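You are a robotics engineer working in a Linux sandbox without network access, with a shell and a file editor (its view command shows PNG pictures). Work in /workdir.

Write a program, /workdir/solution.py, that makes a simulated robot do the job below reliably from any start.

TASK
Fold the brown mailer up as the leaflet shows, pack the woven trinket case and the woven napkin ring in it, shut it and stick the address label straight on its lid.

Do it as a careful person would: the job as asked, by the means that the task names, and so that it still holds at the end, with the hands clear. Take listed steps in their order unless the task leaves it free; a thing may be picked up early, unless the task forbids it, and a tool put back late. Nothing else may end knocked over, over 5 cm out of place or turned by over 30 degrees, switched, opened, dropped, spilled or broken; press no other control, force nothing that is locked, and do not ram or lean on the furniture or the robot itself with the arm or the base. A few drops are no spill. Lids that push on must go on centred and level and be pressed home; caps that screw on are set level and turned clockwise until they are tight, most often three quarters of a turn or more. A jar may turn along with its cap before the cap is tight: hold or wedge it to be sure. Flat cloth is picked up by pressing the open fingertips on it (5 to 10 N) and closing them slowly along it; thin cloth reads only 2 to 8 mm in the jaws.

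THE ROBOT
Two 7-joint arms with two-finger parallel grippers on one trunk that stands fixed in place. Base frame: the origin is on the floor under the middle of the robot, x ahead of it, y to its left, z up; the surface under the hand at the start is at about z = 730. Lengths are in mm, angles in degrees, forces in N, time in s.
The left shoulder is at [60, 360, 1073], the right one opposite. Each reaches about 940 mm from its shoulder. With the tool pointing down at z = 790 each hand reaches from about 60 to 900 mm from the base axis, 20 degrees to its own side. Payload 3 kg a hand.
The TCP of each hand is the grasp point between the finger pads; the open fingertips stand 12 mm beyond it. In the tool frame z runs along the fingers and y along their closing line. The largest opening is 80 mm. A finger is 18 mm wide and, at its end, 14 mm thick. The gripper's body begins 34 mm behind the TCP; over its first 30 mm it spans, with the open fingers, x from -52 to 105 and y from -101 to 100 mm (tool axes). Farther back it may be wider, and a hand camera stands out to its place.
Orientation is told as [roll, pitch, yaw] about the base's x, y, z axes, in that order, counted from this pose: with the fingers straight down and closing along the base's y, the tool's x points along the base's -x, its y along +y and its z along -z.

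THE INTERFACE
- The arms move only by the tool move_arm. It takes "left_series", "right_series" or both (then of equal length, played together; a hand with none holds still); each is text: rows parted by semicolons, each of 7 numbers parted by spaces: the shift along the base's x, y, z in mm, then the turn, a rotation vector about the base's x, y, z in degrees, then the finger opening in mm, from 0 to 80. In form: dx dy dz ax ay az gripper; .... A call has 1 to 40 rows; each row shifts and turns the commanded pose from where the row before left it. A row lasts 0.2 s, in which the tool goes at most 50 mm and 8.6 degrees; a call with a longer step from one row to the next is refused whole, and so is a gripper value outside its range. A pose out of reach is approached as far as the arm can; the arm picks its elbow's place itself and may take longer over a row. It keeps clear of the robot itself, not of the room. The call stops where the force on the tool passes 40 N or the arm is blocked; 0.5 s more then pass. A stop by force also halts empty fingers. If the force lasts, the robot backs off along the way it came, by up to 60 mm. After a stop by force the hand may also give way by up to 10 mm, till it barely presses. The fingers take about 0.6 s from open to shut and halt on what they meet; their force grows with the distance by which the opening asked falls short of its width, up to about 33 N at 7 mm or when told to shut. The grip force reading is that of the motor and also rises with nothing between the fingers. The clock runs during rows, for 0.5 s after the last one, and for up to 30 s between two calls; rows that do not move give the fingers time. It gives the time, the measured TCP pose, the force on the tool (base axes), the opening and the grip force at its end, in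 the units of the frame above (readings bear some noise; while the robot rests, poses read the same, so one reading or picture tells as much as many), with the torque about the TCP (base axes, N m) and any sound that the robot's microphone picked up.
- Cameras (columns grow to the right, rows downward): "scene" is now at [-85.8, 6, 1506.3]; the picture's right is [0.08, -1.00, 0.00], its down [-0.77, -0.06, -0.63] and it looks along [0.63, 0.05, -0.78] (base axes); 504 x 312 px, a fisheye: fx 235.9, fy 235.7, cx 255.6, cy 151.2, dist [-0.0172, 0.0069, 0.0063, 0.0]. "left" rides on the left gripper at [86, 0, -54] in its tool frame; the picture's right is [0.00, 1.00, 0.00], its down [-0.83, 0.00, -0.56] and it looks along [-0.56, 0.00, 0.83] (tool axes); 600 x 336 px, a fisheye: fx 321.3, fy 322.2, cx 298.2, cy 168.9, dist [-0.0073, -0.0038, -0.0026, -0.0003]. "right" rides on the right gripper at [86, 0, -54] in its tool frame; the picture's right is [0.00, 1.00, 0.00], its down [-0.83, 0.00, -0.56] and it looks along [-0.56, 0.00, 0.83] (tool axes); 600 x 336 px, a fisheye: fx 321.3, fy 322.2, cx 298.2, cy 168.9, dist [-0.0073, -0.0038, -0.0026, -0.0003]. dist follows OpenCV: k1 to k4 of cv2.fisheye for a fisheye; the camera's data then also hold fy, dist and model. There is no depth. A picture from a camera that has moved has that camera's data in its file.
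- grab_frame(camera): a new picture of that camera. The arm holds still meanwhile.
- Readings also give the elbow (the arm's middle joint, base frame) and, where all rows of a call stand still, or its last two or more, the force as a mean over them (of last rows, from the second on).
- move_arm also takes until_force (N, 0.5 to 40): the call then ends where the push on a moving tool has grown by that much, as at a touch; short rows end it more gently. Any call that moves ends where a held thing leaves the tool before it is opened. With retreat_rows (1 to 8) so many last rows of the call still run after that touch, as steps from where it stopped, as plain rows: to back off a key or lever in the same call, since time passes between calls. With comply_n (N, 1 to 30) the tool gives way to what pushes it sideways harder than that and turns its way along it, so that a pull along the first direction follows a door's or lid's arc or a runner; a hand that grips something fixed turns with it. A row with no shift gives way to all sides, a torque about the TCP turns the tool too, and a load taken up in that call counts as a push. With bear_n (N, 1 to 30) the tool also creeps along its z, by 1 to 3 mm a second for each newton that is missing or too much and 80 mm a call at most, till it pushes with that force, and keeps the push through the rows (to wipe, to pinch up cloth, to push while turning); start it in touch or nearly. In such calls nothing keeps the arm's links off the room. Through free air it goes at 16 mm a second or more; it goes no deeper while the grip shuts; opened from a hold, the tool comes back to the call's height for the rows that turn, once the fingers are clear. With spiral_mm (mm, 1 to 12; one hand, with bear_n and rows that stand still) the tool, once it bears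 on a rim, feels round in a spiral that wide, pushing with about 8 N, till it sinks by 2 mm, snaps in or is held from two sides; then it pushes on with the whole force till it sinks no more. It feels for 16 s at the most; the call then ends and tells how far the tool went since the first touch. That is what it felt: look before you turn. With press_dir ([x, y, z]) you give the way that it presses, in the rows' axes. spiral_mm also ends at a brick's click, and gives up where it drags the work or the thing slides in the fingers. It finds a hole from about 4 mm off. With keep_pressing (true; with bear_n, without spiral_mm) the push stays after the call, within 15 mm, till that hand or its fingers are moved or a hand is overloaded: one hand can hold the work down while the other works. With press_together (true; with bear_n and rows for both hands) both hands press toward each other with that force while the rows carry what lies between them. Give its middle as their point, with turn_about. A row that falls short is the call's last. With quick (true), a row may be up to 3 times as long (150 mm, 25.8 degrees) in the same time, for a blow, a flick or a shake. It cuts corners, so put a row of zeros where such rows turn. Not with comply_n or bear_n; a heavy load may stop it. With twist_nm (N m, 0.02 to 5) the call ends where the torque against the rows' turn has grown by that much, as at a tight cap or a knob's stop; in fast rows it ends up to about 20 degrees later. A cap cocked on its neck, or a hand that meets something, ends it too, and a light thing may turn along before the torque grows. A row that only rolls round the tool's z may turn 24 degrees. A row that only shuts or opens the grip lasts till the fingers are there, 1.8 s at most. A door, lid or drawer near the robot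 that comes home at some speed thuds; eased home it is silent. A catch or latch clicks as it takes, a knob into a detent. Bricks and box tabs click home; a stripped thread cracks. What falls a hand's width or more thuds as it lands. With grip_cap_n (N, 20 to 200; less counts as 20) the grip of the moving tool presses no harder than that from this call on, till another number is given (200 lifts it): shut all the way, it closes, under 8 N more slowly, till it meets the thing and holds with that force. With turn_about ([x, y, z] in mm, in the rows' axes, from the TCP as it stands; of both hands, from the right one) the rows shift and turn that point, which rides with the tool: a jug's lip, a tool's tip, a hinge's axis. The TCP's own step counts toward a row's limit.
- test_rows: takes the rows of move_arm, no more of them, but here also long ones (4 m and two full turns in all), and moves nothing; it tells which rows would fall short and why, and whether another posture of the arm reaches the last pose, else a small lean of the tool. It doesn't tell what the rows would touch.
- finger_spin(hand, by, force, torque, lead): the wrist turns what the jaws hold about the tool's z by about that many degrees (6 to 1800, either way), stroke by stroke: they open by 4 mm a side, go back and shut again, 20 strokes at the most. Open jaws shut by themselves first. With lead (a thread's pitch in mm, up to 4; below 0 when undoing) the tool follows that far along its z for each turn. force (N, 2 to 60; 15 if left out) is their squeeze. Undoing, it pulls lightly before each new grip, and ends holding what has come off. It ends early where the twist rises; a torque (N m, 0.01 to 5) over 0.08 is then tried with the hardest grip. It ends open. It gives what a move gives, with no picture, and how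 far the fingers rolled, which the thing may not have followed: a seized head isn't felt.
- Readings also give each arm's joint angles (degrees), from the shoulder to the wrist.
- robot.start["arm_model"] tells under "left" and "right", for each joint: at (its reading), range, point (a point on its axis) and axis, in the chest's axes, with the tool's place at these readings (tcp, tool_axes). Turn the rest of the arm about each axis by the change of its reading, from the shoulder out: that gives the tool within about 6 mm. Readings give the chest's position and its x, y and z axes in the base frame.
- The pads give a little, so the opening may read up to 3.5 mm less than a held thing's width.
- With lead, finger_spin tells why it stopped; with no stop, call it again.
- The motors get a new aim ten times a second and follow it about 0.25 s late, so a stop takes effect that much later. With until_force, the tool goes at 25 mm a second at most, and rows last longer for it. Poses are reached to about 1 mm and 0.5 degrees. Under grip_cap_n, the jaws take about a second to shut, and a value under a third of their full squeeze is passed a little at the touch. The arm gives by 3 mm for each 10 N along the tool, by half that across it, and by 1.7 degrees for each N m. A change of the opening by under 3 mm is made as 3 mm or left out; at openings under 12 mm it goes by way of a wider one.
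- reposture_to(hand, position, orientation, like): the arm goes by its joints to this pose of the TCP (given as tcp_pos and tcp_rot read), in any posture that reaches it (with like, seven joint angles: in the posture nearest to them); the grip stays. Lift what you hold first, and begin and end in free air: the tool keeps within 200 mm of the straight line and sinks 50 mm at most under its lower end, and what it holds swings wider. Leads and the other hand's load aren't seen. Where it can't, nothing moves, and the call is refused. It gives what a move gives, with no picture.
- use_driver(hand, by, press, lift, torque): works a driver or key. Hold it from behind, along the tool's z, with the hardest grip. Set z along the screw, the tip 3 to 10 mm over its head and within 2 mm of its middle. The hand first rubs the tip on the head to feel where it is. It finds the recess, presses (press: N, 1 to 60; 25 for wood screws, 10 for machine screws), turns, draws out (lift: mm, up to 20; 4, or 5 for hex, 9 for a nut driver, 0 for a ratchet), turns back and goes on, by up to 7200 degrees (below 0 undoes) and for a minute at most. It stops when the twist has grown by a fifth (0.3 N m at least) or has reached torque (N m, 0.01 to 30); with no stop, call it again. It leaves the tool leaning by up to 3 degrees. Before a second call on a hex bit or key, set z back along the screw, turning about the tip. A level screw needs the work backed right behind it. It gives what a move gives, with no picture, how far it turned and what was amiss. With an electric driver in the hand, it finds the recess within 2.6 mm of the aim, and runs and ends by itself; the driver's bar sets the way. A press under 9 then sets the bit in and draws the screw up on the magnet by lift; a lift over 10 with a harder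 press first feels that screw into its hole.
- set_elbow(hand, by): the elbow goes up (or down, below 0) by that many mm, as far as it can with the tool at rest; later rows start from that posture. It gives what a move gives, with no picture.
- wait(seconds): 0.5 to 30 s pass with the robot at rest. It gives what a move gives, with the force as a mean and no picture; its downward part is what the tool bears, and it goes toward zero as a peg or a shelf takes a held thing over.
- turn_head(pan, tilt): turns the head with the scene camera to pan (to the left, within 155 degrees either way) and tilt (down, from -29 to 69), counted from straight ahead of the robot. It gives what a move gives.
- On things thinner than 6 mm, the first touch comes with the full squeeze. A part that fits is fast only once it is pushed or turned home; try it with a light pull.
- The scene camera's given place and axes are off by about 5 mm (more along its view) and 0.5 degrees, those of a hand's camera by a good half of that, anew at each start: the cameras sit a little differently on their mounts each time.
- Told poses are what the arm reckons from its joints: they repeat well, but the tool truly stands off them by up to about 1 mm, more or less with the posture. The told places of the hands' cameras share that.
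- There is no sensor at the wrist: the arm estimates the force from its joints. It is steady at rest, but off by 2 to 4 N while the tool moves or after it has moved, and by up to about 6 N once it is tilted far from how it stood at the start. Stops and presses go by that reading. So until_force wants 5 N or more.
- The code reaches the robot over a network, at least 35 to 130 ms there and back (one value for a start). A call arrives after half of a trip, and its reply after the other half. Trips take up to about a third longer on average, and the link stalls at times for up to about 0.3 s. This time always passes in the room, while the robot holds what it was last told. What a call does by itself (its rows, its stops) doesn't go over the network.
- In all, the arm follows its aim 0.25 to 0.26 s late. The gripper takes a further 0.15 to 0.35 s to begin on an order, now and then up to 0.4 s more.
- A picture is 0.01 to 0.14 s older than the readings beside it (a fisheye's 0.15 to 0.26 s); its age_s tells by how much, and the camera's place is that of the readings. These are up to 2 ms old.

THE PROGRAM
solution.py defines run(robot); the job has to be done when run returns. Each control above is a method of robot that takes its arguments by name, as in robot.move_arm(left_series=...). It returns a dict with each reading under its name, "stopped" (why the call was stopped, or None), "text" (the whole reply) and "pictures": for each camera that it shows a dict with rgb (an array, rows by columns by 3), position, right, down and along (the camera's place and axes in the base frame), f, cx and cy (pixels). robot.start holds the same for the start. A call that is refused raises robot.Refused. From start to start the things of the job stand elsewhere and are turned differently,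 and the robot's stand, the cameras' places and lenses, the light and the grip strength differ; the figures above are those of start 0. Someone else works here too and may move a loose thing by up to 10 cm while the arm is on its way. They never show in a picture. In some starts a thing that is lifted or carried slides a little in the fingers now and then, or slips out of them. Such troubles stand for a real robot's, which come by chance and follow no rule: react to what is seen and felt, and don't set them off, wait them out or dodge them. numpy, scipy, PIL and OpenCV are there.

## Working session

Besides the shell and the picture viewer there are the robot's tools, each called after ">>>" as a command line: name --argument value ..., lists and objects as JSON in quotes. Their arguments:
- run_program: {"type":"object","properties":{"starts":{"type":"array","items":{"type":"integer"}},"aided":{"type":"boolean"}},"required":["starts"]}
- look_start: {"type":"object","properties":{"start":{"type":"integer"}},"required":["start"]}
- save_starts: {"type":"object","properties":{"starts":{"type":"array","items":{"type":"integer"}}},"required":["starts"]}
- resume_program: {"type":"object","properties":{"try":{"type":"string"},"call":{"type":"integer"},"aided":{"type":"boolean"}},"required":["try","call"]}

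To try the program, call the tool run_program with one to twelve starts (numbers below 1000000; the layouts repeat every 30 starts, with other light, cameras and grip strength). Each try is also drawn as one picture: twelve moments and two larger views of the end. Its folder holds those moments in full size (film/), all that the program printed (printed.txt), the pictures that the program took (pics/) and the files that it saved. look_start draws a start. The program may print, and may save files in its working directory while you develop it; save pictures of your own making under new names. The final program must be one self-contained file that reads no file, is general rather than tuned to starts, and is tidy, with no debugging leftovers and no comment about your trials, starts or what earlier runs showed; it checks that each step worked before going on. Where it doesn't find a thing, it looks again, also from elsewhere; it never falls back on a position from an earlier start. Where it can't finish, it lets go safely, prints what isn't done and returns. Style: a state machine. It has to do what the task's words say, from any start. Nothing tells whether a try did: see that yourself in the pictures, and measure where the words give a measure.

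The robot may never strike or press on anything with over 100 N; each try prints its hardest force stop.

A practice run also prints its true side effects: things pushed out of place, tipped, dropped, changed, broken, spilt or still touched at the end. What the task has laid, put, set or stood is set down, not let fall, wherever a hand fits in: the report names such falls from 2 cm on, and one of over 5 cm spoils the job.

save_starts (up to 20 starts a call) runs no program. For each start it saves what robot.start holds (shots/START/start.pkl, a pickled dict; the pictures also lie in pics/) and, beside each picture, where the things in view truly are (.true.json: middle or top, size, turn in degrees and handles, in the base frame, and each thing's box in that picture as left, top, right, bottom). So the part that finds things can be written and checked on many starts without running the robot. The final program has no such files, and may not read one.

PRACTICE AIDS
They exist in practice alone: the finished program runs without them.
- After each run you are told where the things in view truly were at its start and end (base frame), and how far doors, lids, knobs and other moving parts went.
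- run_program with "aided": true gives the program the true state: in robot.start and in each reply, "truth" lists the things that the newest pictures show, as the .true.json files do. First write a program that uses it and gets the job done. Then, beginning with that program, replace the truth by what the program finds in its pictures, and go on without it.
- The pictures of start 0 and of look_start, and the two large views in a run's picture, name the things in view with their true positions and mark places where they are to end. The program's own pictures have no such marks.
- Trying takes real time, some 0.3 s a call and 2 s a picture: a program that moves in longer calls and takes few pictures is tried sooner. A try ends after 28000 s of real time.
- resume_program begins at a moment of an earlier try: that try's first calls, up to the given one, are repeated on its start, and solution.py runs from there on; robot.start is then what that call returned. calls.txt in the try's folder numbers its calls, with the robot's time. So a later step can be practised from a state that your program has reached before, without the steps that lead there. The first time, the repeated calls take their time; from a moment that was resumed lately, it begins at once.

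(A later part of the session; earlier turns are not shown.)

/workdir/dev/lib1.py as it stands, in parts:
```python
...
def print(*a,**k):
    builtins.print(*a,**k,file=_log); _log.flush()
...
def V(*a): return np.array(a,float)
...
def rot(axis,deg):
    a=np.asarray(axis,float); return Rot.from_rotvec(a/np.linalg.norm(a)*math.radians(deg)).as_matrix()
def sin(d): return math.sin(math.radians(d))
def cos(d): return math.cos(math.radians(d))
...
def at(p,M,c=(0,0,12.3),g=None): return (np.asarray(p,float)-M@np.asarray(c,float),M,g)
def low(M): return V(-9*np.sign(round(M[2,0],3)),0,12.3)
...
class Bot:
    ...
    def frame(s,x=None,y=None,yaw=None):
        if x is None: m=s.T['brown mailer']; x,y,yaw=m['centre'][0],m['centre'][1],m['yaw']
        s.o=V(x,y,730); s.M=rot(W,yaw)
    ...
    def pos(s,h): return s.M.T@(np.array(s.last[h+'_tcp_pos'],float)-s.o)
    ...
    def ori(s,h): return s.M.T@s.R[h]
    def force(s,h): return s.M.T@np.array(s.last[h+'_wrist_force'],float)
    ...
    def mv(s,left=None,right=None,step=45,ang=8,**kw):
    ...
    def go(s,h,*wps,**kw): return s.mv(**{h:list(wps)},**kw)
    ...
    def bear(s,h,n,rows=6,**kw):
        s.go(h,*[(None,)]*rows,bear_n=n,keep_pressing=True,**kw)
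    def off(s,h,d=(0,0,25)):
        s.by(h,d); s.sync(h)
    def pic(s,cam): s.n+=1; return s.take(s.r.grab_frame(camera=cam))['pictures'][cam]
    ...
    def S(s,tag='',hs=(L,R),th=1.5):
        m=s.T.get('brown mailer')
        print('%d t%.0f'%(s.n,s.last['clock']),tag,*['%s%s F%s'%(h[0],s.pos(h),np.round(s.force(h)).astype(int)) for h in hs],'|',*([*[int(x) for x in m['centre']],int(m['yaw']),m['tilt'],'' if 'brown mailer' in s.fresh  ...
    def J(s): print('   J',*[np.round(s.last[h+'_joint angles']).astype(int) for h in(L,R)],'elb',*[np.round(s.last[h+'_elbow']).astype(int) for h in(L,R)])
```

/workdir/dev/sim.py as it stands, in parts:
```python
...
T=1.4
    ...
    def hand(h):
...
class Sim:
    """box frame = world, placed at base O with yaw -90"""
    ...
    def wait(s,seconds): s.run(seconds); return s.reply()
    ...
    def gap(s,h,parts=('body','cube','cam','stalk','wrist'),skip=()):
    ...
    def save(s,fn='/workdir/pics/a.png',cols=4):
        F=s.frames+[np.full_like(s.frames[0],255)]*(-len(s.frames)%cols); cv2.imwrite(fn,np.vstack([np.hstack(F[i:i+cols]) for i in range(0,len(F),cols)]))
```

```bash
cd /workdir/dev; cat sim.py; cat t1.py; cat t2.py; cat cam.py; cat kin.py
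```

```text
"""My own rough offline model of the blank and two floating hands (for path planning only)."""
import numpy as np, mujoco, cv2, math
from scipy.spatial.transform import Rotation as Rot
from scipy.spatial import ConvexHull
T=1.4
def f(*a): return ' '.join('%.6f'%(x/1000) for x in np.ravel(a))
meshes=[];POLY={}
def conv(name,pts,rgba='.7 .55 .35 1',extra=''):
    pts=np.array(pts,float); POLY[name]=pts
    lo,hi=pts.min(0),pts.max(0)
    if len(pts)==8 and all(np.all(np.isclose(p,lo)|np.isclose(p,hi)) for p in pts):
        return f'<geom name="{name}" type="box" pos="{f((lo+hi)/2)}" size="{f((hi-lo)/2)}" rgba="{rgba}" {extra}/>'
    meshes.append(f'<mesh name="{name}" vertex="{f(pts)}"/>')
    return f'<geom name="{name}" type="mesh" mesh="{name}" rgba="{rgba}" {extra}/>'
def box(x,y,z): return [(a,b,c) for a in x for b in y for c in z]
def plate(name,poly,rgba='.7 .55 .35 1'): return conv(name,[(u,v,w) for u,v in poly for w in(-T,T)],rgba,'density="180" friction="0.45" priority="1" ')
def rect(u0,u1,v0,v1): return [(u0,v0),(u1,v0),(u1,v1),(u0,v1)]
LEN={}
def panel(name,pos,axis,poly,L,kids='',rgba='.7 .55 .35 1',lim=(-5,175)):
    LEN[name]=L
    return f'<body name="{name}"><joint name="{name}" pos="{f(pos[0],pos[1],0)}" axis="{axis[0]} {axis[1]} 0" range="{lim[0]} {lim[1]}" armature="2e-5" damping="{L*2e-5}" frictionloss="{L*1.4e-4}" solreffriction="0.004 1" solimpfriction=".99 .999 .001"/>{plate(name,poly,rgba)}{kids}</body>'
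WING=[(82,202.5),(129,186),(129,154),(123,141),(114,129),(102,119),(88,112),(82,112)]
def build(items=False):
    meshes.clear()
    def ear(s,t): return panel('LR'[s>0]+('back' if t>0 else 'front')+'Ear',(90*s,0),(0,-s),[(s*u,t*v) for u,v in[(90,53.5),(137.5,53.5),(137.5,92),(112,107),(90,107)]],54,rgba='.8 .45 .3 1')
    def side(s):
        n='LR'[s>0]
        inner=panel(n+'inner',(157.1*s,0),(0,-s),[(157.1*s,48.5),(211.5*s,45.5),(211.5*s,-45.5),(157.1*s,-48.5)],97,rgba='.6 .65 .35 1')
        top=panel(n+'top',(150.3*s,0),(0,-s),rect(150.3*s,157.1*s,-49,49),98,inner,rgba='.5 .4 .6 1')
        return panel(n+'outer',(93.3*s,0),(0,-s),rect(93.3*s,150.3*s,-53,53),103,top,rgba='.75 .65 .4 1')
    def wing(s): return panel('LR'[s>0]+'wing',(82*s,0),(0,-s),[(s*u,v) for u,v in WING],90,rgba='.8 .45 .3 1')
    tuck=panel('tuck',(0,208.2),(1,0),[(-77,208.2),(77,208.2),(77,238),(71,252),(57,258),(-57,258),(-71,252),(-77,238)],154,rgba='.6 .65 .35 1')
    lid=panel('lid',(0,108.5),(1,0),rect(-82,82,108.5,208.2),164,tuck+wing(1)+wing(-1),rgba='.75 .65 .4 1')
    back=panel('back',(0,51.5),(1,0),rect(-90,90,51.5,108.5),180,lid+ear(1,1)+ear(-1,1))
    front=panel('front',(0,-51.5),(-1,0),rect(-90,90,-108.5,-51.5),180,ear(1,-1)+ear(-1,-1))
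    blank=f'<body name="floor" pos="0 0 0.0014"><freejoint name="floor"/>{plate("floor",rect(-93.3,93.3,-51.5,51.5),".6 .47 .3 1")}{front}{back}{side(1)}{side(-1)}</body>'
    def hand(h):
        n=h[0]; wh='.9 .9 .9 1' if n=='r' else '.7 .8 .95 1'; e='mass="0" friction="0.6"'
        fing=''
        for k,s in enumerate((1,-1)):
            fing+=f'<body name="{n}f{k}" gravcomp="1"><inertial pos="0 0 0" mass="0.1" diaginertia="1e-4 1e-4 1e-4"/><joint name="{n}f{k}" type="slide" axis="0 {s} 0" range="0 0.04" damping="200" armature="1"/>'
            fing+=conv(f'{n}pad{k}',box((-9,9),(0,8*s),(-5.7,12.3)),'.15 .15 .15 1','mass="0" friction="1.0" condim="4"')
            fing+=conv(f'{n}fin{k}',box((-9,9),(8*s,14*s),(12.2,))+box((-10,10),(8*s,26*s),(-34,))+box((-10,10),(26*s,),(-22,)),wh,e)+'</body>'
        g=conv(n+'body',box((-20,20),(-101,100),(-34,))+box((-31,31),(-101,100),(-60,-95)),wh,e)
        g+=conv(n+'cube',box((-52,0),(-22,22),(-36,-75)),'.5 .5 .5 1',e)
        g+=conv(n+'cam',box((62,105),(-22,22),(-50,-95)),'.2 .2 .3 1',e)+conv(n+'stalk',box((0,70),(-12,12),(-75,-105)),'.2 .2 .3 1',e)
        g+=conv(n+'wrist',[(r*math.cos(a),r*math.sin(a),z) for a in np.arange(8)*math.pi/4 for r,z in((45,-95),(58,-150),(58,-290))],wh,e)
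        j=''.join(f'<joint name="{n}{a}" type="slide" axis="{ax}" stiffness="3400" damping="380"/>' for a,ax in zip('xyz',('1 0 0','0 1 0','0 0 1')))
        return f'<body name="{h}" gravcomp="1">{j}<joint name="{n}b" type="ball" stiffness="60" damping="6.5"/><inertial pos="0 0 0" mass="2" diaginertia=".02 .02 .02"/>{g}{fing}</body>'
    w=blank+hand('left')+hand('right')+conv('table',box((-600,600),(-400,500),(-30,0)),'.85 .85 .8 1','friction="0.45"')
    act=''.join(f'<position name="{n}{k}" joint="{n}f{k}" kp="9400" forcerange="-33 33"/>' for n in'lr' for k in(0,1))
    eq=''.join(f'<joint joint1="{n}f0" joint2="{n}f1" solref="0.004 1"/>' for n in'lr')
    ex=''.join(f'<exclude body1="{n}f0" body2="{n}f1"/>' for n in'lr')
    return f'<mujoco><option timestep="0.001" integrator="implicitfast" cone="elliptic" impratio="10"/><default><geom solref="0.003 1" solimp=".97 .995 .0005"/><joint solreflimit="0.003 1" solimplimit=".98 .999 .001"/></default><asset>{"".join(meshes)}</asset><worldbody>{w}</worldbody><actuator>{act}</actuator><equality>{eq}</equality><contact>{ex}</contact></mujoco>'
R0=np.diag([-1.,1.,-1.]); HS=('left','right')
class Refused(Exception): pass
class Sim:
    """box frame = world, placed at base O with yaw -90"""
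    Refused=Refused
    def __init__(s,O=(520,0,730),edge=None):
        s.m=m=mujoco.MjModel.from_xml_string(build()); s.d=d=mujoco.MjData(m)
        if edge is not None: m.geom('table').pos[1]+=(edge+400)/1000; POLY['table'][:,1]+=edge+400
        s.O=np.array(O,float); s.B=Rot.from_euler('z',-90,degrees=True).as_matrix()
        s.names=list(LEN); s.qi=np.array([m.joint(n).qposadr[0] for n in s.names]); s.ji=np.array([m.joint(n).id for n in s.names]); s.L=np.array([LEN[n] for n in s.names])
        s.mx=np.zeros(len(s.L)); s.rest=s.mx.copy(); s.p={};s.R={};s.g={}; s.hits={}; s.frames=[]
        for h,y in zip(HS,(300,-300)): s.put(h,np.array([560,y,1000.]),R0,80)
        s.crease(0); mujoco.mj_forward(m,d); s.start=s.reply()
    def put(s,h,p,R,g):
        s.p[h],s.R[h],s.g[h]=p,R,g; s.aim(h,p,R,g); a=s.m.joint(h[0]+'x').qposadr[0]; s.d.qpos[a:a+7]=s.m.qpos_spring[a:a+7]; s.d.qpos[a+7:a+9]=g/2000
    def state(s,**a):
        """name=(angle now, largest fold so far)"""
        for n,v in a.items():
            i=s.names.index(n); now,mx=v if isinstance(v,tuple) else (v,None)
            if mx is not None: s.mx[i]=mx; s.rest[i]=max(0,0.6*(mx-12))
            s.d.qpos[s.qi[i]]=math.radians(now)
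        s.crease(0); mujoco.mj_forward(s.m,s.d); s.start=s.reply()
    def aim(s,h,p,R,g):
        a=s.m.joint(h[0]+'x').qposadr[0]; s.m.qpos_spring[a:a+3]=s.B.T@(p-s.O)/1000; s.m.qpos_spring[a+3:a+7]=Rot.from_matrix(s.B.T@R).as_quat()[[3,0,1,2]]
        k=2*HS.index(h); s.d.ctrl[k:k+2]=g/2000 if g>0 else -0.004
    def crease(s,dt):
        q=np.degrees(s.d.qpos[s.qi]); s.mx=np.maximum(s.mx,q)
        s.rest=np.maximum(s.rest,0.5*(q-12)); s.rest+=np.maximum(0,0.6*(q-12)-s.rest)*dt/2.5
        M=s.L*(0.00145+0.0006*np.exp(-np.maximum(s.mx-20,0)/25))
        k=np.minimum(s.L*0.017/180,M/np.maximum(s.mx-0.55*np.maximum(s.mx-12,0),1))
        s.m.jnt_stiffness[s.ji]=k*180/math.pi; s.m.qpos_spring[s.qi]=np.radians(s.rest)
    def ang(s): return dict(zip(s.names,np.degrees(s.d.qpos[s.qi])))
    def force(s,h):
        a=s.m.joint(h[0]+'x').dofadr[0]; return s.B@s.d.qfrc_constraint[a:a+3]
    def run(s,t,fn=None):
        n=max(1,round(t/0.02))
        for i in range(n):
            if fn: fn((i+1)/n)
            s.crease(0.02); mujoco.mj_step(s.m,s.d,20)
            if i%3==0:
                for a,b in s.d.contact.geom:
                    a,b=s.m.geom(a).name,s.m.geom(b).name
                    if a[1:] in('body','cube','cam','stalk','wrist') or b[1:] in('body','cube','cam','stalk','wrist'): s.hits[a+'-'+b]=1
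    def pose(s,h): b=s.d.body(h); return s.O+s.B@b.xpos*1000, s.B@b.xmat.reshape(3,3)
    def reply(s,stopped=None):
        r=dict(stopped=stopped,clock=s.d.time,pictures={'left':0,'right':0,'scene':0},text='clock'+('\nHIT '+' '.join(s.hits) if s.hits else '')+('\n'+stopped if stopped else '')); s.hits={}
        for h in HS:
            p,R=s.pose(h); r[h+'_tcp_pos']=p; r[h+'_tcp_rot']=Rot.from_matrix(R@R0).as_euler('xyz',degrees=True); r[h+'_wrist_force']=s.force(h)
            r[h+'_finger_gap']=s.d.joint(h[0]+'f0').qpos[0]*2000; r[h+'_joint angles']=[]; r[h+'_elbow']=[0,0,0]; r[h+'_grasp_force']=abs(s.d.actuator_force[2*HS.index(h)]); r[h+'_torque']=np.zeros(3)
        p,R=s.pose('floor')
        r['truth']=[dict(name='brown mailer',centre=p,yaw=math.degrees(math.atan2(R[1,0],R[0,0])),tilt=round(math.degrees(math.acos(min(1,R[2,2])))))]+[dict(name=n,now=a) for n,a in s.ang().items()]
        return r
    def grab_frame(s,camera): return s.reply()
    def wait(s,seconds): s.run(seconds); return s.reply()
    def move_arm(s,left_series=None,right_series=None,until_force=None,bear_n=None,quick=False,**kw):
        rows={h:np.array([[float(x) for x in r.split()] for r in t.split(';')]) for h,t in zip(HS,(left_series,right_series)) if t}
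        f0={h:s.force(h) for h in HS}; stop=None
        for i in range(len(next(iter(rows.values())))):
            a={h:(s.p[h].copy(),s.R[h].copy(),s.g[h]) for h in rows}
            dur=0.2
            if until_force: dur=max(0.2,max(np.linalg.norm(v[i,:3]) for v in rows.values())/25)
            if all(not v[i,:6].any() and v[i,6]!=a[h][2] for h,v in rows.items()): dur=0.8
            def fn(t):
                nonlocal stop
                if stop: return
                for h,v in rows.items():
                    s.p[h]=a[h][0]+v[i,:3]*t; s.R[h]=Rot.from_rotvec(v[i,3:6]*t,degrees=True).as_matrix()@a[h][1]; s.g[h]=v[i,6]
                    if bear_n:
                        z=s.R[h][:,2]; dz=z*np.clip((bear_n+s.force(h)@z)*2,-16,16)*0.02; a[h][0][:]+=dz
                    s.aim(h,s.p[h],s.R[h],s.g[h])
                    if until_force and np.linalg.norm(s.force(h)-f0[h])>until_force: stop='touch'
                for h in HS:
                    if np.linalg.norm(s.force(h))>40: stop='stopped: force passed its limit '+h
            s.run(dur,fn)
            if stop: break
        if stop:
            for h in HS if 'limit' in stop else rows: s.p[h],s.R[h]=s.pose(h); s.aim(h,s.p[h],s.R[h],s.g[h])
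        s.run(0.5); return s.reply(stop)
    def cloud(s,n):
        if n not in s.C:
            P=POLY[n]; h=ConvexHull(P); pts=[]
            for t in h.simplices:
                for i in range(3):
                    a,b=P[t[i]],P[t[i-1]]; pts.append(np.linspace(a,b,int(np.linalg.norm(a-b)/4)+2))
            s.C[n]=(np.unique(np.round(np.vstack(pts),1),axis=0),np.unique(np.round(h.equations,4),axis=0),int(s.m.geom(n).bodyid[0]))
        return s.C[n]
    C={}
    def gap(s,h,parts=('body','cube','cam','stalk','wrist'),skip=()):
        names=[n for n in POLY if n not in skip and n!='table' and (n[0]!=h[0] or n=='lid')]
        tf=lambda n:s.cloud(n)[0]@s.d.xmat[s.cloud(n)[2]].reshape(3,3).T+s.d.xpos[s.cloud(n)[2]]*1000
        Q=[tf(n) for n in names]; idx=np.repeat(np.arange(len(Q)),[len(q) for q in Q]); Q=np.vstack(Q); best=(99,'')
        for p in parts:
            P,E,b=s.cloud(h[0]+p); q=(Q-s.d.xpos[b]*1000)@s.d.xmat[b].reshape(3,3); near=np.nonzero(np.all((q>P.min(0)-30)&(q<P.max(0)+30),1))[0]
            if len(near):
                d=(q[near]@E[:,:3].T+E[:,3]).max(1); i=d.argmin(); best=min(best,(round(float(d[i]),1),p+'-'+names[idx[near[i]]]))
            best=min(best,(round(float(tf(h[0]+p)[:,2].min()),1),p+'-table'))
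        return best
    def draw(s,az=-60,el=30,c=(0,20,70),sc=1.1,size=(400,330),tag='',hide=()):
        az,el=math.radians(az),math.radians(el); e=np.array([math.cos(az)*math.cos(el),math.sin(az)*math.cos(el),math.sin(el)]); x=np.array([-math.sin(az),math.cos(az),0]); y=np.cross(x,e); Wd,H=size
        im=np.full((H,Wd,3),255,np.uint8); zb=np.full((H,Wd),-1e9); ids=np.zeros((H,Wd),int); X,Y=np.meshgrid(np.arange(Wd),np.arange(H)); k=0
        for n,P in POLY.items():
            if any(n.startswith(t) for t in hide) and n!='lid': continue
            g=s.m.geom(n); b=s.d.body(int(g.bodyid[0])); Q=P@b.xmat.reshape(3,3).T+b.xpos*1000-c; Q=np.c_[Q@x*sc+Wd/2,Q@y*sc+H/2,Q@e*sc]; hull=ConvexHull(Q)
            for tri,eq in zip(hull.simplices,hull.equations):
                if eq[2]<1e-3: continue
                mk=np.zeros((H,Wd),np.uint8); cv2.fillConvexPoly(mk,np.round(Q[tri,:2]*8).astype(np.int32),1,shift=3); i=np.nonzero(mk)
                z=np.minimum(-(eq[0]*i[1]+eq[1]*i[0]+eq[3])/eq[2],Q[tri,2].max()); ok=z>zb[i]; i=(i[0][ok],i[1][ok]); zb[i]=z[ok]
                im[i]=np.clip(g.rgba[2::-1]*255*(0.6+0.4*abs(eq[:3]@[.35,-.55,.75])),0,255); ids[i]=g.id+1
        ed=(ids!=np.roll(ids,1,0))|(ids!=np.roll(ids,1,1)); im[ed]=im[ed]*0.4
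        cv2.putText(im,tag,(4,14),0,0.45,(0,0,200),1); return im
    def snap(s,*a,**k): s.frames.append(s.draw(*a,**k))
    def save(s,fn='/workdir/pics/a.png',cols=4):
        F=s.frames+[np.full_like(s.frames[0],255)]*(-len(s.frames)%cols); cv2.imwrite(fn,np.vstack([np.hstack(F[i:i+cols]) for i in range(0,len(F),cols)]))
from lib1 import *
from sim import Sim
import time
r=Sim(); r.state(front=(80,138),back=(80,138),RfrontEar=(85,145),RbackEar=(85,145))
b=Bot(r); b.frame(); t=time.time()
b.go(L,at((-45,-56,100),hand(180),g=40),at((-45,-56,32),hand(180))); b.S('a')
b.go(L,at((-45,-51.5,32),hand(180),g=0)); b.wait(1); b.S('b')
b.go(R,at((200,0,30),hand(0)))
print(time.time()-t,r.d.time, r.gap(L), r.gap(R))
r.snap(); r.snap(-90,0); r.snap(0,0); r.snap(-90,89); r.save()
from lib1 import *
from sim import Sim
import mujoco
r=Sim(); r.state(front=90,back=80,RfrontEar=90)
def put(h,w): r.put(h,r.O+r.B@w[0],r.B@w[1],w[2])
put(L,at((-45,-51.5,28),hand(180,15,180),g=3))
def earpt(e,rad,wl,off,back=80):
    d=V(cos(e),0,0)+sin(e)*V(0,-sin(back),cos(back)); n=V(sin(e),0,0)-cos(e)*V(0,-sin(back),cos(back))
    return V(90,51.5,1.4)+V(0,cos(back),sin(back))*wl+d*rad+n*off
res=[]
for cam in range(-135,91,15):
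  for lean in(0,15,25,35):
    for dl in((0,) if lean==0 else(0,-30,30,-60,60,180,150,210)):
      M=hand(cam,lean,cam+dl)
      for g,k in((0,0),(80,1),(80,-1),(40,1),(40,-1)):
        out=[]
        for e in(0,30,60,90,120,155):
            r.d.qpos[r.qi[r.names.index('RbackEar')]]=math.radians(e)
            put(R,at(earpt(e,36,20,12),M,(0,k*(g/2+7),8),g)); mujoco.mj_kinematics(r.m,r.d)
            a=r.gap(R); out.append(a[0])
            if k:
                o=r.gap(R,('fin%d'%(k>0),'pad%d'%(k>0))); out[-1]=min(a[0],o[0])
            if out[-1]<-12: out+=[-99]*(6-len(out)); break
        res.append((min(out),cam,lean,dl,g,k,np.round(out)))
res.sort(key=lambda x:-x[0])
for x in res[:14]: print(x[:-1],x[-1])
res.sort(key=lambda x:-min(x[-1][:4]))
print()
for x in res[:10]: print(x[:-1],x[-1])
import numpy as np, cv2, json
def load(f):
    c=json.load(open(f[:-4]+'.json')); c['rgb']=cv2.imread(f)[...,::-1].copy()
    for k in('position','right','down','along','dist'): c[k]=np.array(c[k],float)
    return c
def project(c,P):
    d=np.asarray(P,float)-c['position']; x=d@c['right'];y=d@c['down'];z=d@c['along']
    r=np.hypot(x,y)+1e-9; th=np.arctan2(r,z); k=c['dist']; t2=th*th
    td=th*(1+t2*(k[0]+t2*(k[1]+t2*(k[2]+t2*k[3]))))
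    td=np.where(th>1.35,10,td)
    return np.stack([c['cx']+c['f']*td*x/r,c['cy']+c['fy']*td*y/r],-1)
def ray(c,uv):
    uv=np.asarray(uv,float); x=(uv[...,0]-c['cx'])/c['f'];y=(uv[...,1]-c['cy'])/c['fy']; td=np.hypot(x,y)+1e-12; th=td.copy();k=c['dist']
    for i in range(8):
        t2=th*th; th=td/(1+t2*(k[0]+t2*(k[1]+t2*(k[2]+t2*k[3]))))
    s=np.sin(th)/td
    return (x*s)[...,None]*c['right']+(y*s)[...,None]*c['down']+np.cos(th)[...,None]*c['along']
def onz(c,uv,z):
    d=ray(c,uv); return c['position']+d*((z-c['position'][2])/d[...,2])[...,None]
def rect(c,o,ex,ey,ur,vr,s):
    u=np.arange(ur[0],ur[1],1/s);v=np.arange(vr[1],vr[0],-1/s)
    P=np.asarray(o,float)+u[None,:,None]*np.asarray(ex)+v[:,None,None]*np.asarray(ey)
    m=project(c,P).astype(np.float32)
    return cv2.remap(c['rgb'],m[...,0],m[...,1],cv2.INTER_CUBIC)
def grid(im,ur,vr,s,st=20):
    im=im.copy()
    for u in range(int(np.ceil(ur[0]/st))*st,int(ur[1]),st):
        x=int((u-ur[0])*s); im[:,x]=im[:,x]*0.7+np.array([0,0,255])*0.3; cv2.putText(im,str(u),(x+1,10),0,0.35,(255,0,0),1)
    for v in range(int(np.ceil(vr[0]/st))*st+st,int(vr[1]),st):
        y=int((vr[1]-v)*s); im[y]=im[y]*0.7+np.array([0,0,255])*0.3; cv2.putText(im,str(v),(1,y-1),0,0.35,(255,0,0),1)
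    return im
import numpy as np, pickle
from lib0 import *
S=pickle.load(open('/workdir/shots/0/start.pkl','rb'))
AM=S['arm_model']; CH=np.array([0,0,1073.])
def rod(a,t):
    K=np.array([[0,-a[2],a[1]],[a[2],0,-a[0]],[-a[1],a[0],0]]); return np.eye(3)+np.sin(t)*K+(1-np.cos(t))*K@K
def fk(h,q):
    m=AM[h]; R=np.eye(3); t=np.zeros(3); ax=[];pt=[]
    for i in range(7):
        a=np.array(m['axis'][i]);a/=np.linalg.norm(a); p=np.array(m['point'][i])+CH
        ax.append(R@a); pt.append(R@p+t)
        Ri=rod(a,np.radians(q[i]-m['at'][i])); t=t+R@(p-Ri@p); R=R@Ri
    return R@(np.array(m['tcp'])+CH)+t, R@np.array(m['tool_axes']).T, np.array(ax), np.array(pt)
def ik(h,p,Rt,q0=None,it=150):
    m=AM[h]; rg=np.array(m['range']); q=np.array(m['at'] if q0 is None else q0,float)
    for k in range(it):
        P,R,ax,pt=fk(h,q)
        e=np.r_[(p-P)/1000,Rot.from_matrix(Rt@R.T).as_rotvec()*0.3]
        J=np.vstack([np.cross(ax,(P-pt)/1000).T,ax.T*0.3])
        Ji=J.T@np.linalg.inv(J@J.T+1e-5*np.eye(6))
        lo=(q-rg[:,0]);hi=(rg[:,1]-q)
        g=(np.exp(-lo/12)-np.exp(-hi/12))*0.3; g[2]-=np.radians(q[2])*0.01; g[4]-=np.radians(q[4])*0.01
        dq=Ji@e; n=np.abs(dq).max(); dq*=min(1,0.2/(n+1e-9))
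        dq+= (np.eye(7)-Ji@J)@g*(1 if k<it-8 else 0)
        q=np.clip(q+np.degrees(dq),rg[:,0],rg[:,1])
    P,R,ax,pt=fk(h,q)
    err=np.linalg.norm(p-P)+np.degrees(np.linalg.norm(Rot.from_matrix(Rt@R.T).as_rotvec()))
    return q,err,np.minimum(q-rg[:,0],rg[:,1]-q).min(),pt
if __name__=='__main__':
    np.set_printoptions(precision=0,suppress=True)
    print(fk('right',[124.3, 51.4, -47.2, 169.3, -0.1, -32.9, 85.7])[0])
    for x in(320,400,480,560,640):
        for nm,z,cam in [('down',(0,0,-1),(0,-1,0)),('in30',(0,.5,-.87),(0,1,0)),('in30c',(0,.5,-.87),(0,-1,0)),('in60',(0,.87,-.5),(0,1,0)),('in90',(0,1,0),(0,0,1)),('fw30',(.5,0,-.87),(-1,0,0)),('fw45',(.7,0,-.7),(1,0,0)),('bk45',(-.7,0,-.7),(-1,0,0))]:
            q=None
            for s in(0.3,0.6,1):
                Rt=tool(z,cam); rv=Rot.from_matrix(Rt@rpy(0,0,90).T).as_rotvec(); 
                q,e,m,pt=ik('right',V(x,-80,760),Rot.from_rotvec(rv*s).as_matrix()@rpy(0,0,90),q,60)
            print(x,nm,q,'err %.0f margin %.0f'%(e,m),pt[3])
```

View /workdir/start0/pics/000_scene.png

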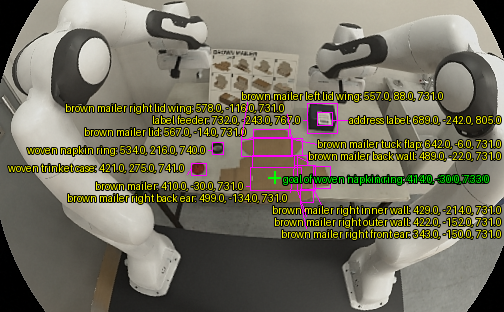

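```bash
cd /workdir/dev; cat e16.py | head -50; cat L
cat > sB.py <<'EOF'
HB=V(0,51.5,1.4)
def dirn(phi): return V(0,-cos(phi),sin(phi))
def stageB(b,u=-35,lean=20,snap=lambda *a:0):
    G=hand(180,lean,180); Mr=lambda rho:rot(U,rho)@G
    MH=hand(90,25,60); ph=V(62,95,2.8)
    b.mv([at((u,-100,120),Mr(18),g=80)],[at(ph+V(0,0,120),hand(0),g=0),at(ph+V(0,0,60),MH,low(MH))])
    c=V(0,-40,12.3)+G.T@W*14
    b.mv([at((u,-118,1.4),Mr(18),c)],[at(ph+V(0,0,8),MH,low(MH))],step=25)
    b.go(R,at(ph-V(0,0,3),MH,low(MH)),until_force=6); b.bear(R,15); b.S('held'); b.J(); snap('held')
    b.go(L,at((u,-102,1.4),Mr(18),c),until_force=5,step=3); b.S('touch'); print(b.pos(L)+b.ori(L)@c)
    P=lambda phi,r:HB+V(u,0,0)+dirn(phi)*r
    b.go(L,*[at(P(p,157.5),Mr(18),c) for p in(0,2,4,6,9,12,16,20,25,30)]); b.S('30'); snap('30')
    b.go(L,*[at(P(p,157.5),Mr(18),c) for p in range(35,71,5)]); b.S('70'); snap('70')
    grip=lambda phi,rho,r=130:at(HB+V(u,0,0)+dirn(phi)*103+dirn(90-rho)*(r-103),Mr(rho))
    b.go(L,grip(90,0),step=10,ang=5); b.S('90'); b.J(); snap('90')
    b.go(L,(None,None,0)); b.S('pinch'); print(b.last['left_finger_gap']); snap('pinch')
    b.off(R); b.go(R,at((250,150,150),hand(45,10,20)))
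    b.go(L,*[grip(p,90-p,128) for p in range(95,141,5)]); b.S('140'); b.J(); snap('140')
    b.wait(6); b.S('hold')
    b.go(L,*[grip(p,90-p,128) for p in range(135,74,-5)]); b.S('75'); snap('75')
    b.go(L,*[grip(p,p/5,128) for p in range(70,-1,-5)]); b.S('flat'); b.J(); snap('flat')
EOF
cat > t3.py <<'EOF'
from lib1 import *
from sim import Sim
exec(open('sB.py').read())
r=Sim(edge=-80); b=Bot(r); b.frame()
def snap(t): r.snap(-25,20,tag=t,sc=0.75); print('   gap',r.gap(L),r.gap(R))
stageB(b,snap=snap); r.save()
EOF
python3 t3.py
```

```text
def run(robot):
    b=Bot(robot); b.frame()
    H=hand(-90,40,90); P=hand(-90); face=(-9,0,12.3)
    b.wait(3); b.S('wait')
    b.by(L,(0,0,20)); b.go(L,at((-20,100,20),H,low(H)),at((-20,100,8),H,low(H))); b.go(L,at((-20,100,-3.5),H,low(H)),step=1.5); b.frame(); b.S('hold')
    v0=-51.5
    def pt(th,ov=10):
        if th<=90: return at((0,v0-57*cos(th)-1.4*sin(th),57*sin(th)-ov-max(0,th-40)*0.08),P,face)
        r=57-ov-4-(th-90)*0.05
        return at((0,v0-r*cos(th)-1.4*sin(th),1.4+r*sin(th)-1.4*cos(th)),P,face)
    cur=25
    for top,hold in[(70,0),(70,10),(90,0),(90,10),(110,0),(130,0),(130,10),(150,0),(170,0)]:
        b.go(R,*[pt(t) for t in np.linspace(cur,top,int((top-cur)/7)+1)[1:]]); b.S('to%d'%top,(R,))
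        if hold: b.wait(hold); b.S(' held',(R,))
        cur=max(20,top*0.5-20)
        b.go(R,*[pt(t) for t in np.linspace(top,cur,int((top-cur)/12)+1)[1:]]); b.S('   back to %d'%cur,(R,))
        b.wait(2); b.S('   wait',())
    b.pic('scene')
#!/bin/bash
cd /workdir; date +%T; for r in $(ls runs | tail -${2:-1}); do d=runs/$r; echo "== $r"; cat $d/log.txt | cut -c1-${1:-200}; tail -5 $d/printed.txt; done
4 t9 held l[-39.2 -79.2  11.4] F[0 0 0] r[64.4 90.2 19.9] F[ 2  3 15] | 519 0 731 -90 0  
   J [] [] elb [0 0 0] [0 0 0]
   gap (4.1, 'body-table') (17.2, 'cam-tuck')
5 t11 touch l[-39.6 -69.4  11.3] F[0 0 0] r[64.2 89.9 19.9] F[ 1  2 15] | 520 0 731 -90 0  
[ -35.5 -108.2    1.3]
6 t13 30 l[-39.6 -46.9  89.9] F[-1 -3 -1] r[63.9 90.  20.8] F[ 0  2 18] | 528 2 757 -91 27  back=23 front=6.3 lid=3.7
   gap (18.2, 'body-front') (18.0, 'cam-tuck')
7 t16 70 l[-39.5  35.9 159.2] F[-1 -2 -1] r[63.5 90.3 20.9] F[-2  3 18] | 556 6 781 -95 64  back=60 front=6.8 lid=3.9
   gap (19.0, 'body-front') (17.2, 'cam-tuck')
8 t17 90 l[-39.4  51.  143. ] F[-1 -2  0] r[63.1 90.4 20.2] F[-3  3 16] | 565 10 779 -98 67  back=66 front=6.8
   J [] [] elb [0 0 0] [0 0 0]
   gap (12.8, 'cam-LfrontEar') (10.7, 'body-lpad0')
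9 t18 pinch l[-38.5  50.9 143. ] F[ 3 -2  0] r[63.3 90.1 20.2] F[-2  3 15] | 577 9 782 -100 79  back=78 front=7.5
5.714109520522465
   gap (6.4, 'cam-LfrontEar') (11.2, 'cube-floor')
   !! ['HIT Router-rcube'] []
   !! ['HIT Router-rcube'] []
   !! ['HIT lcam-LfrontEar', 'stopped: force passed its limit left'] []
12 t23 140 l[-39.  139.6 123.9] F[0 1 4] r[252.  149.9 162.3] F[0 0 0] | 620 11 780 -90 112  back=111 front=15 lid=1.6
   J [] [] elb [0 0 0] [0 0 0]
   gap (-0.0, 'cam-LfrontEar') (99, '')
13 t29 hold l[-39.  139.7 123.9] F[0 1 4] r[252.  149.9 162.3] F[0 0 0] | 620 11 780 -89 113  back=111 front=15 lid=1.9
   !! ['HIT lcam-LfrontEar', 'stopped: force passed its limit left'] []
14 t29 75 l[-39.1 148.6 118.9] F[0 1 5] r[252.  149.9 162.3] F[0 0 0] | 623 11 779 -89 117  back=115 front=15 lid=2.1
   gap (-0.0, 'cam-LfrontEar') (99, '')
   !! ['HIT lcam-LfrontEar'] []
15 t34 flat l[-39.1 -52.2  37.3] F[ 0 -1  3] r[252.  149.9 162.3] F[0 0 0] | 519 10 734 -89 2  LbackEar=2.7 LfrontEar=-1.9 back=59 front=88
   J [] [] elb [0 0 0] [0 0 0]
   gap (-0.1, 'cam-LfrontEar') (99, '')
```

```bash
cd /workdir/dev; cat > sB.py <<'EOF'
HB=V(0,51.5,1.4)
def dirn(phi): return V(0,-cos(phi),sin(phi))
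def stageB(b,u=-30,lean=10,snap=lambda *a:0):
    G=hand(180,lean,180); Mr=lambda rho:rot(U,rho)@G
    MH=hand(80,25,70); ph=V(15,100,2.8)
    b.mv([at((u,-120,120),Mr(18),g=80)],[at(ph+V(100,0,150),hand(0),g=0),at(ph+V(0,0,60),MH,low(MH))])
    c=V(0,-40,12.3)+G.T@W*14
    b.mv([at((u,-118,1.4),Mr(18),c)],[at(ph+V(0,0,8),MH,low(MH))],step=25)
    b.go(R,at(ph-V(0,0,3),MH,low(MH)),until_force=6); b.bear(R,18); b.S('held'); b.J(); snap('held')
    b.go(L,at((u,-102,1.4),Mr(18),c),until_force=5,step=3); b.S('touch'); print(b.pos(L)+b.ori(L)@c)
    P=lambda phi,r:HB+V(u,0,0)+dirn(phi)*r
    b.go(L,*[at(P(p,158),Mr(18),c) for p in(0,2,4,6,9,12,16,20,25,30)]); b.S('30'); snap('30')
    b.go(L,*[at(P(p,159),Mr(18),c) for p in range(35,76,5)]); b.S('70'); snap('70')
    grip=lambda phi,rho,r=130:at(HB+V(u,0,0)+dirn(phi)*103+dirn(90-rho)*(r-103),Mr(rho))
    b.go(L,grip(90,0),step=10,ang=5); b.S('90'); b.J(); snap('90')
    b.go(L,(None,None,0)); b.S('pinch'); print(b.last['left_finger_gap']); snap('pinch')
    b.off(R,(0,15,20)); b.go(R,at((100,170,60),MH),at((280,150,150),hand(45,10,20)))
    b.go(L,*[grip(p,90-p,128) for p in range(95,141,5)]); b.S('140'); b.J(); snap('140')
    b.wait(6); b.S('hold')
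    b.go(L,*[grip(p,90-p,128) for p in range(135,74,-5)]); b.S('75'); snap('75')
    b.go(L,*[grip(p,p/5,128) for p in range(70,-1,-5)]); b.S('flat'); b.J(); snap('flat')
EOF
python3 t3.py
cat > e21.py <<'EOF'
def run(robot):
    b=Bot(robot); b.frame()
    stageB(b,snap=lambda t:b.pic('scene') if t in('held','pinch','140','flat') else 0)
EOF
cat lib1.py sB.py e21.py > ../solution.py
```

```text
4 t9 held l[-32.1 -79.4  12. ] F[0 0 0] r[15.1 95.7 18.4] F[ 1  4 17] | 519 0 731 -90 0  
   J [] [] elb [0 0 0] [0 0 0]
   gap (9.3, 'body-table') (11.5, 'cam-tuck')
5 t11 touch l[-32.1 -70.5  11.9] F[0 0 0] r[14.9 95.2 18.4] F[ 1  2 17] | 519 0 731 -90 0  
[ -30.  -109.1    1.4]
6 t13 30 l[-32.3 -48.2  91. ] F[ 0 -5  1] r[14.7 95.2 18.9] F[ 0  2 19] | 526 0 757 -90 27  back=25 front=7.4 lid=2.3
   gap (23.2, 'body-front') (12.0, 'cam-tuck')
7 t16 70 l[-32.1  48.3 165.4] F[ 0 -2 -1] r[14.7 95.  19.1] F[ 0  2 20] | 557 0 783 -90 73  back=70 front=6.2 lid=3.3
   gap (17.3, 'body-rwrist') (12.1, 'cam-tuck')
8 t17 90 l[-32.1  50.9 143.7] F[ 0 -2  0] r[14.7 94.9 18.7] F[ 0  1 18] | 557 0 781 -90 73  back=72 front=5.7
   J [] [] elb [0 0 0] [0 0 0]
   gap (4.2, 'body-rwrist') (4.5, 'wrist-lbody')
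9 t18 pinch l[-32.1  50.8 143.6] F[ 0 -3  0] r[14.7 94.8 18.6] F[ 0  1 18] | 571 0 783 -90 89  back=88
2.5891259317136663
   gap (3.8, 'body-rwrist') (4.2, 'wrist-lbody')
12 t23 140 l[-32.5 161.2 101.8] F[-1  9 35] r[282.  150.8 162.2] F[0 0 0] | 616 0 772 -89 135  RbackEar=-2.8 back=130 front=8 lid=4.6
   J [] [] elb [0 0 0] [0 0 0]
   gap (9.2, 'body-front') (99, '')
13 t29 hold l[-32.3 160.5  99.2] F[ 0  5 26] r[282.  150.8 162.2] F[0 0 0] | 617 0 777 -89 140  RbackEar=-5.0 back=128 lid=12
14 t33 75 l[-32.1  15.4 136.6] F[0 0 0] r[282.  150.8 162.2] F[0 0 0] | 556 0 787 -89 75  back=72
   gap (2.9, 'body-front') (99, '')
15 t36 flat l[-32.1 -51.9  39.4] F[ 0 -1  3] r[282.  150.8 162.2] F[0 0 0] | 519 0 735 -90 5  back=67 front=85
   J [] [] elb [0 0 0] [0 0 0]
   gap (2.6, 'body-front') (99, '')
```

View /workdir/pics/a.png

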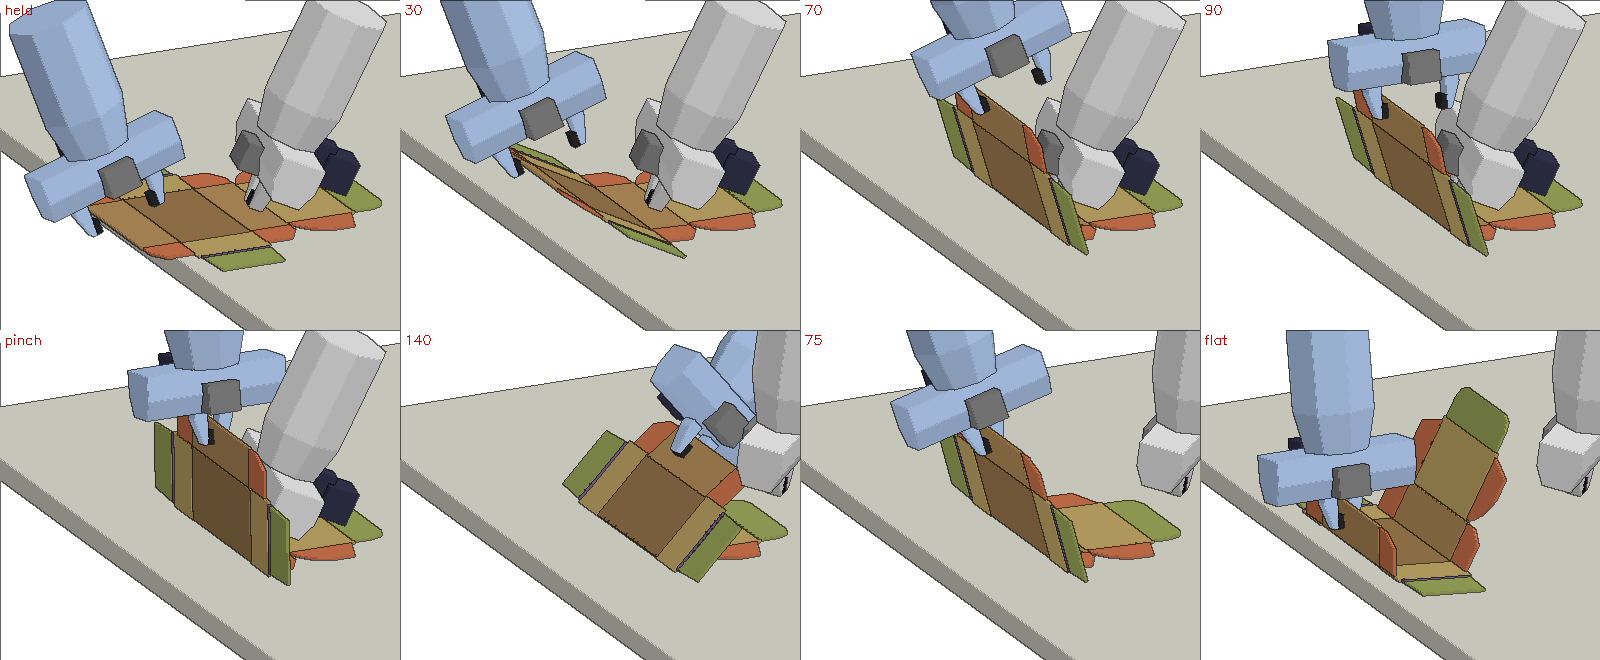

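```bash
cd /workdir/dev; python3 - <<'EOF'
s=open('sB.py').read()
s=s.replace("MH=hand(80,25,70); ph=V(15,100,2.8)","MH=hand(80,26,65); ph=V(25,102,2.8)")
s=s.replace("""    b.go(L,*[grip(p,90-p,128) for p in range(95,141,5)]); b.S('140'); b.J(); snap('140')
""","""    b.go(L,*[grip(p,90-p,128) for p in range(95,121,5)]); b.S('120')
    for p in(125,130,135,140,145):
        b.go(L,grip(p,90-p,128),step=5); b.S('p%d'%p,(L,))
        if b.force(L)[2]>18: break
    b.J(); snap('140')
""").replace("range(135,74,-5)","range(p-5,74,-5)")
open('sB.py','w').write(s)
EOF
python3 t3.py | tail -12; cat lib1.py sB.py e21.py > ../solution.py
```

```text
   gap (9.7, 'body-front') (10.9, 'cam-lid')
12 t23 120 l[-32.1 122.7 127.4] F[ 0  4 15] r[282.  150.8 162.2] F[0 0 0] | 603 0 778 -90 114  back=114 front=5.9
13 t24 p125 l[-32.1 132.9 121.4] F[ 0  3 18] | 607 0 776 -90 119  back=118 front=6.3
14 t25 p130 l[-32.1 142.  115.2] F[ 0  1 22] | 610 0 775 -90 123  back=122 front=7.2
   J [] [] elb [0 0 0] [0 0 0]
   gap (8.1, 'body-front') (99, '')
15 t31 hold l[-32.1 141.9 114. ] F[ 0  1 18] r[282.  150.8 162.2] F[0 0 0] | 611 0 776 -90 125  back=122 front=5.9 lid=2.9
16 t34 75 l[-32.1  15.4 136.7] F[0 0 0] r[282.  150.8 162.2] F[0 0 0] | 558 0 785 -89 74  back=71
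   gap (5.5, 'body-front') (99, '')
17 t37 flat l[-32.1 -51.9  39.4] F[ 0 -1  3] r[282.  150.8 162.2] F[0 0 0] | 519 0 734 -90 3  back=64 front=86
   J [] [] elb [0 0 0] [0 0 0]
   gap (5.0, 'body-front') (99, '')
```

>>> run_program --starts '[0]' --aided true

```text
start 0: the program ran to its end; ended at 37 s after 20 calls; force stops 0; side effects: order box front is still touched; picture: runs/024_start0/film.png
truly, at the start (base frame, mm): brown mailer middle [410.0, -30.0, 731.0], turned -84.0 degrees; woven trinket case middle [421.0, 275.0, 741.0], turned -167.0 degrees; brown mailer inside top [414.0, -30.0, 733.0], turned -84.0 degrees; woven napkin ring middle [534.0, 216.0, 740.0], turned 26.0 degrees; address label middle [689.0, -242.0, 805.0], turned -92.0 degrees; label feeder middle [732.0, -243.0, 767.0], turned -92.0 degrees; brown mailer right lid wing middle [578.0, -116.0, 731.0], turned to 0.0 degrees (shut 90.0, open 0.0); brown mailer right back ear middle [499.0, -134.0, 731.0], turned to 0.0 degrees (shut 90.0, open 0.0); brown mailer right inner wall middle [429.0, -214.0, 731.0], turned to -0.0 degrees (shut 90.0, open 0.0); brown mailer right wall top middle [425.0, -183.0, 731.0], turned to -0.0 degrees (shut 90.0, open 0.0); brown mailer right outer wall middle [422.0, -152.0, 731.0], turned to -0.0 degrees (shut 90.0, open 0.0); brown mailer lid middle [567.0, -14.0, 731.0], turned to -0.0 degrees (shut 90.0, open 0.0); brown mailer tuck flap middle [642.0, -6.0, 731.0], turned to -0.0 degrees (shut 90.0, open 0.0); brown mailer back wall middle [489.0, -22.0, 731.0], turned to -0.0 degrees (shut 90.0, open 0.0); brown mailer right front ear middle [343.0, -150.0, 731.0], turned to -0.0 degrees (shut 90.0, open 0.0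); brown mailer left lid wing middle [557.0, 88.0, 731.0], turned to 0.0 degrees (shut 90.0, open 0.0)
truly, at the end (base frame, mm): brown mailer middle [413.0, -29.0, 731.0], turned -84.0 degrees; woven trinket case middle [421.0, 275.0, 741.0], turned -167.0 degrees; brown mailer inside top [417.0, -28.0, 733.0], turned -84.0 degrees; woven napkin ring middle [534.0, 216.0, 740.0], turned 26.0 degrees; address label middle [689.0, -242.0, 805.0], turned -92.0 degrees; brown mailer front wall middle [361.0, -34.0, 760.0], turned to 88.5 degrees (shut 90.0, open 0.0); brown mailer left front ear middle [349.0, 77.0, 759.0], turned to -0.0 degrees (shut 90.0, open 0.0); brown mailer left outer wall middle [400.0, 93.0, 732.0], turned to 0.7 degrees (shut 90.0, open 0.0); brown mailer back wall middle [480.0, -21.0, 756.0], turned to 56.9 degrees (shut 90.0, open 0.0); brown mailer left wall top middle [396.0, 124.0, 732.0], turned to -0.0 degrees (shut 90.0, open 0.0); brown mailer left back ear middle [467.0, 90.0, 754.0], turned to 0.2 degrees (shut 90.0, open 0.0); brown mailer right front ear middle [374.0, -146.0, 759.0], turned to 0.0 degrees (shut 90.0, open 0.0); brown mailer left inner wall middle [393.0, 155.0, 733.0], turned to -0.0 degrees (shut 90.0, open 0.0); brown mailer right outer wall middle [427.0, -150.0, 732.0], turned to 0.5 degrees (shut 90.0, open 0.0); brown mailer lid middle [522.0, -16.0, 821.0], turned to 0.3 degrees (shut 90.0, open 0.0); brown mailer left lid wing middle [511.0, 86.0, 822.0], turned to 0.2 degrees (shut 90.0, open 0.0)
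truly, parts that move: brown mailer right lid wing turns from 90 (shut) to 0 (open) degrees: 0 at the start, 0 to 0.5 on the way, 0.5 at the end; brown mailer right back ear turns from 90 (shut) to 0 (open) degrees: 0 at the start, 0 to 0.2 on the way, 0.2 at the end; brown mailer right inner wall turns from 90 (shut) to 0 (open) degrees: -0 at the start, -0 to -0 on the way, -0 at the end; brown mailer right wall top turns from 90 (shut) to 0 (open) degrees: -0 at the start, -0 to -0 on the way, -0 at the end; brown mailer right outer wall turns from 90 (shut) to 0 (open) degrees: -0 at the start, -1.1 to 0.5 on the way, 0.5 at the end; brown mailer lid turns from 90 (shut) to 0 (open) degrees: -0 at the start, -0 to 5.9 on the way, 0.3 at the end; brown mailer tuck flap turns from 90 (shut) to 0 (open) degrees: -0 at the start, -0 to 0.3 on the way, 0.3 at the end; brown mailer back wall turns from 90 (shut) to 0 (open) degrees: -0 at the start, -0.1 to 112.3 on the way, 56.9 at the end
```

```bash
cd /workdir/dev; ./L 260
```

```text
14:53:52
== 024_start0
4 t10 held l[-32.6 -79.   11.5] F[-1  1  0] r[25.8 99.7 17.7] F[ 4  1 20] | 410 -30 732 -84 0  
   J [  22   33   25  137 -110   20   63] [   0   46   30  111   -5   46 -146] elb [ 264  243 1299] [ 337 -317 1242]
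6 t12 touch l[-32.2 -70.7  11.7] F[-2  1  0] r[25.7 99.9 17.8] F[ 3  3 18] | 410 -30 732 -84 0  
[ -29.9 -109.3    1.1]
7 t14 30 l[-32.6 -49.7  90.6] F[ 0 -6  1] r[ 25.6 100.3  18.5] F[ 2  5 17] | 416 -29 759 -85 26  back=21 front=6.7 lid=4.7
   !! ['left hand out of reach, approached as far as the arm can: row 5 (row 5: the arm would meet the other arm; short by 6.0 mm and 0.0 degrees)'] [ 11.   12.6  29.2 143.8 -64.5  12.4  14.9]
8 t16 70 l[-32.6  -7.3 138.3] F[-2 -3 -1] r[ 25.5 100.3  18.4] F[ 2  4 18] | 429 -27 775 -85 50  back=46 front=6.6 lid=3.9
   !! ['left hand out of reach, approached as far as the arm can: row 1 (row 1: the arm would meet the other arm; short by 10.0 mm and 3.0 degrees)'] [ 11.   12.5  29.2 143.8 -64.8  12.4  15.1]
9 t17 90 l[-32.6  -7.2 138.4] F[-2 -3 -1] r[ 25.5 100.3  18.4] F[ 2  4 18] | 429 -27 775 -85 50  back=46 front=6.6 lid=3.9
   J [ 11  12  29 144 -65  12  15] [   0   46   30  111   -5   46 -146] elb [ 189  294 1366] [ 336 -317 1242]
10 t18 pinch l[-33.   -5.9 138. ] F[-1 -1  0] r[ 25.5 100.2  18.4] F[ 2  2 18] | 439 -26 782 -85 64  back=60 front=7.3 lid=4.6
2.9
   !! off left [-32.1 121.6 122.7] [-32.3 130.  136.2] [-16.6, 47.4, 52.3, 104.3, -10.9, 62.0, -43.7]
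14 t23 120 l[-32.3 130.  136.2] F[-2  9 29] r[281.7 150.6 162.9] F[ 0 -2  2] | 504 -20 781 -84 107  back=106 front=14
   !! off left [-32.1 131.9 116.2] [-32.2 142.6 130.9] [-15.0, 51.6, 51.0, 97.9, -9.5, 68.0, -44.5]
15 t24 p125 l[-32.2 142.6 130.9] F[ 0 11 29] | 509 -19 779 -84 112  back=112 front=13
   J [-15  52  51  98 -10  68 -44] [ -21   16   26  128    3   41 -139] elb [ 347  371 1229] [ 222 -383 1356]
17 t31 hold l[-32.2 142.7 130.5] F[-1 11 29] r[281.7 150.7 162.7] F[ 1 -2  2] | 509 -19 779 -84 113  back=112 front=13
18 t34 75 l[-32.1  16.3 143. ] F[-3  0 17] r[281.6 150.6 162.8] F[ 1 -1  1] | 447 -26 782 -84 79  back=79 front=-3.7
19 t37 flat l[-32.6 -49.9  42.9] F[-2  2 13] r[281.6 150.8 162.7] F[ 0 -1  2] | 413 -29 731 -84 0  back=57 front=89
   J [ 13  29  26 142 -53   6   4] [ -21   16   26  128    3   41 -139] elb [ 265  274 1313] [ 222 -383 1356]
```

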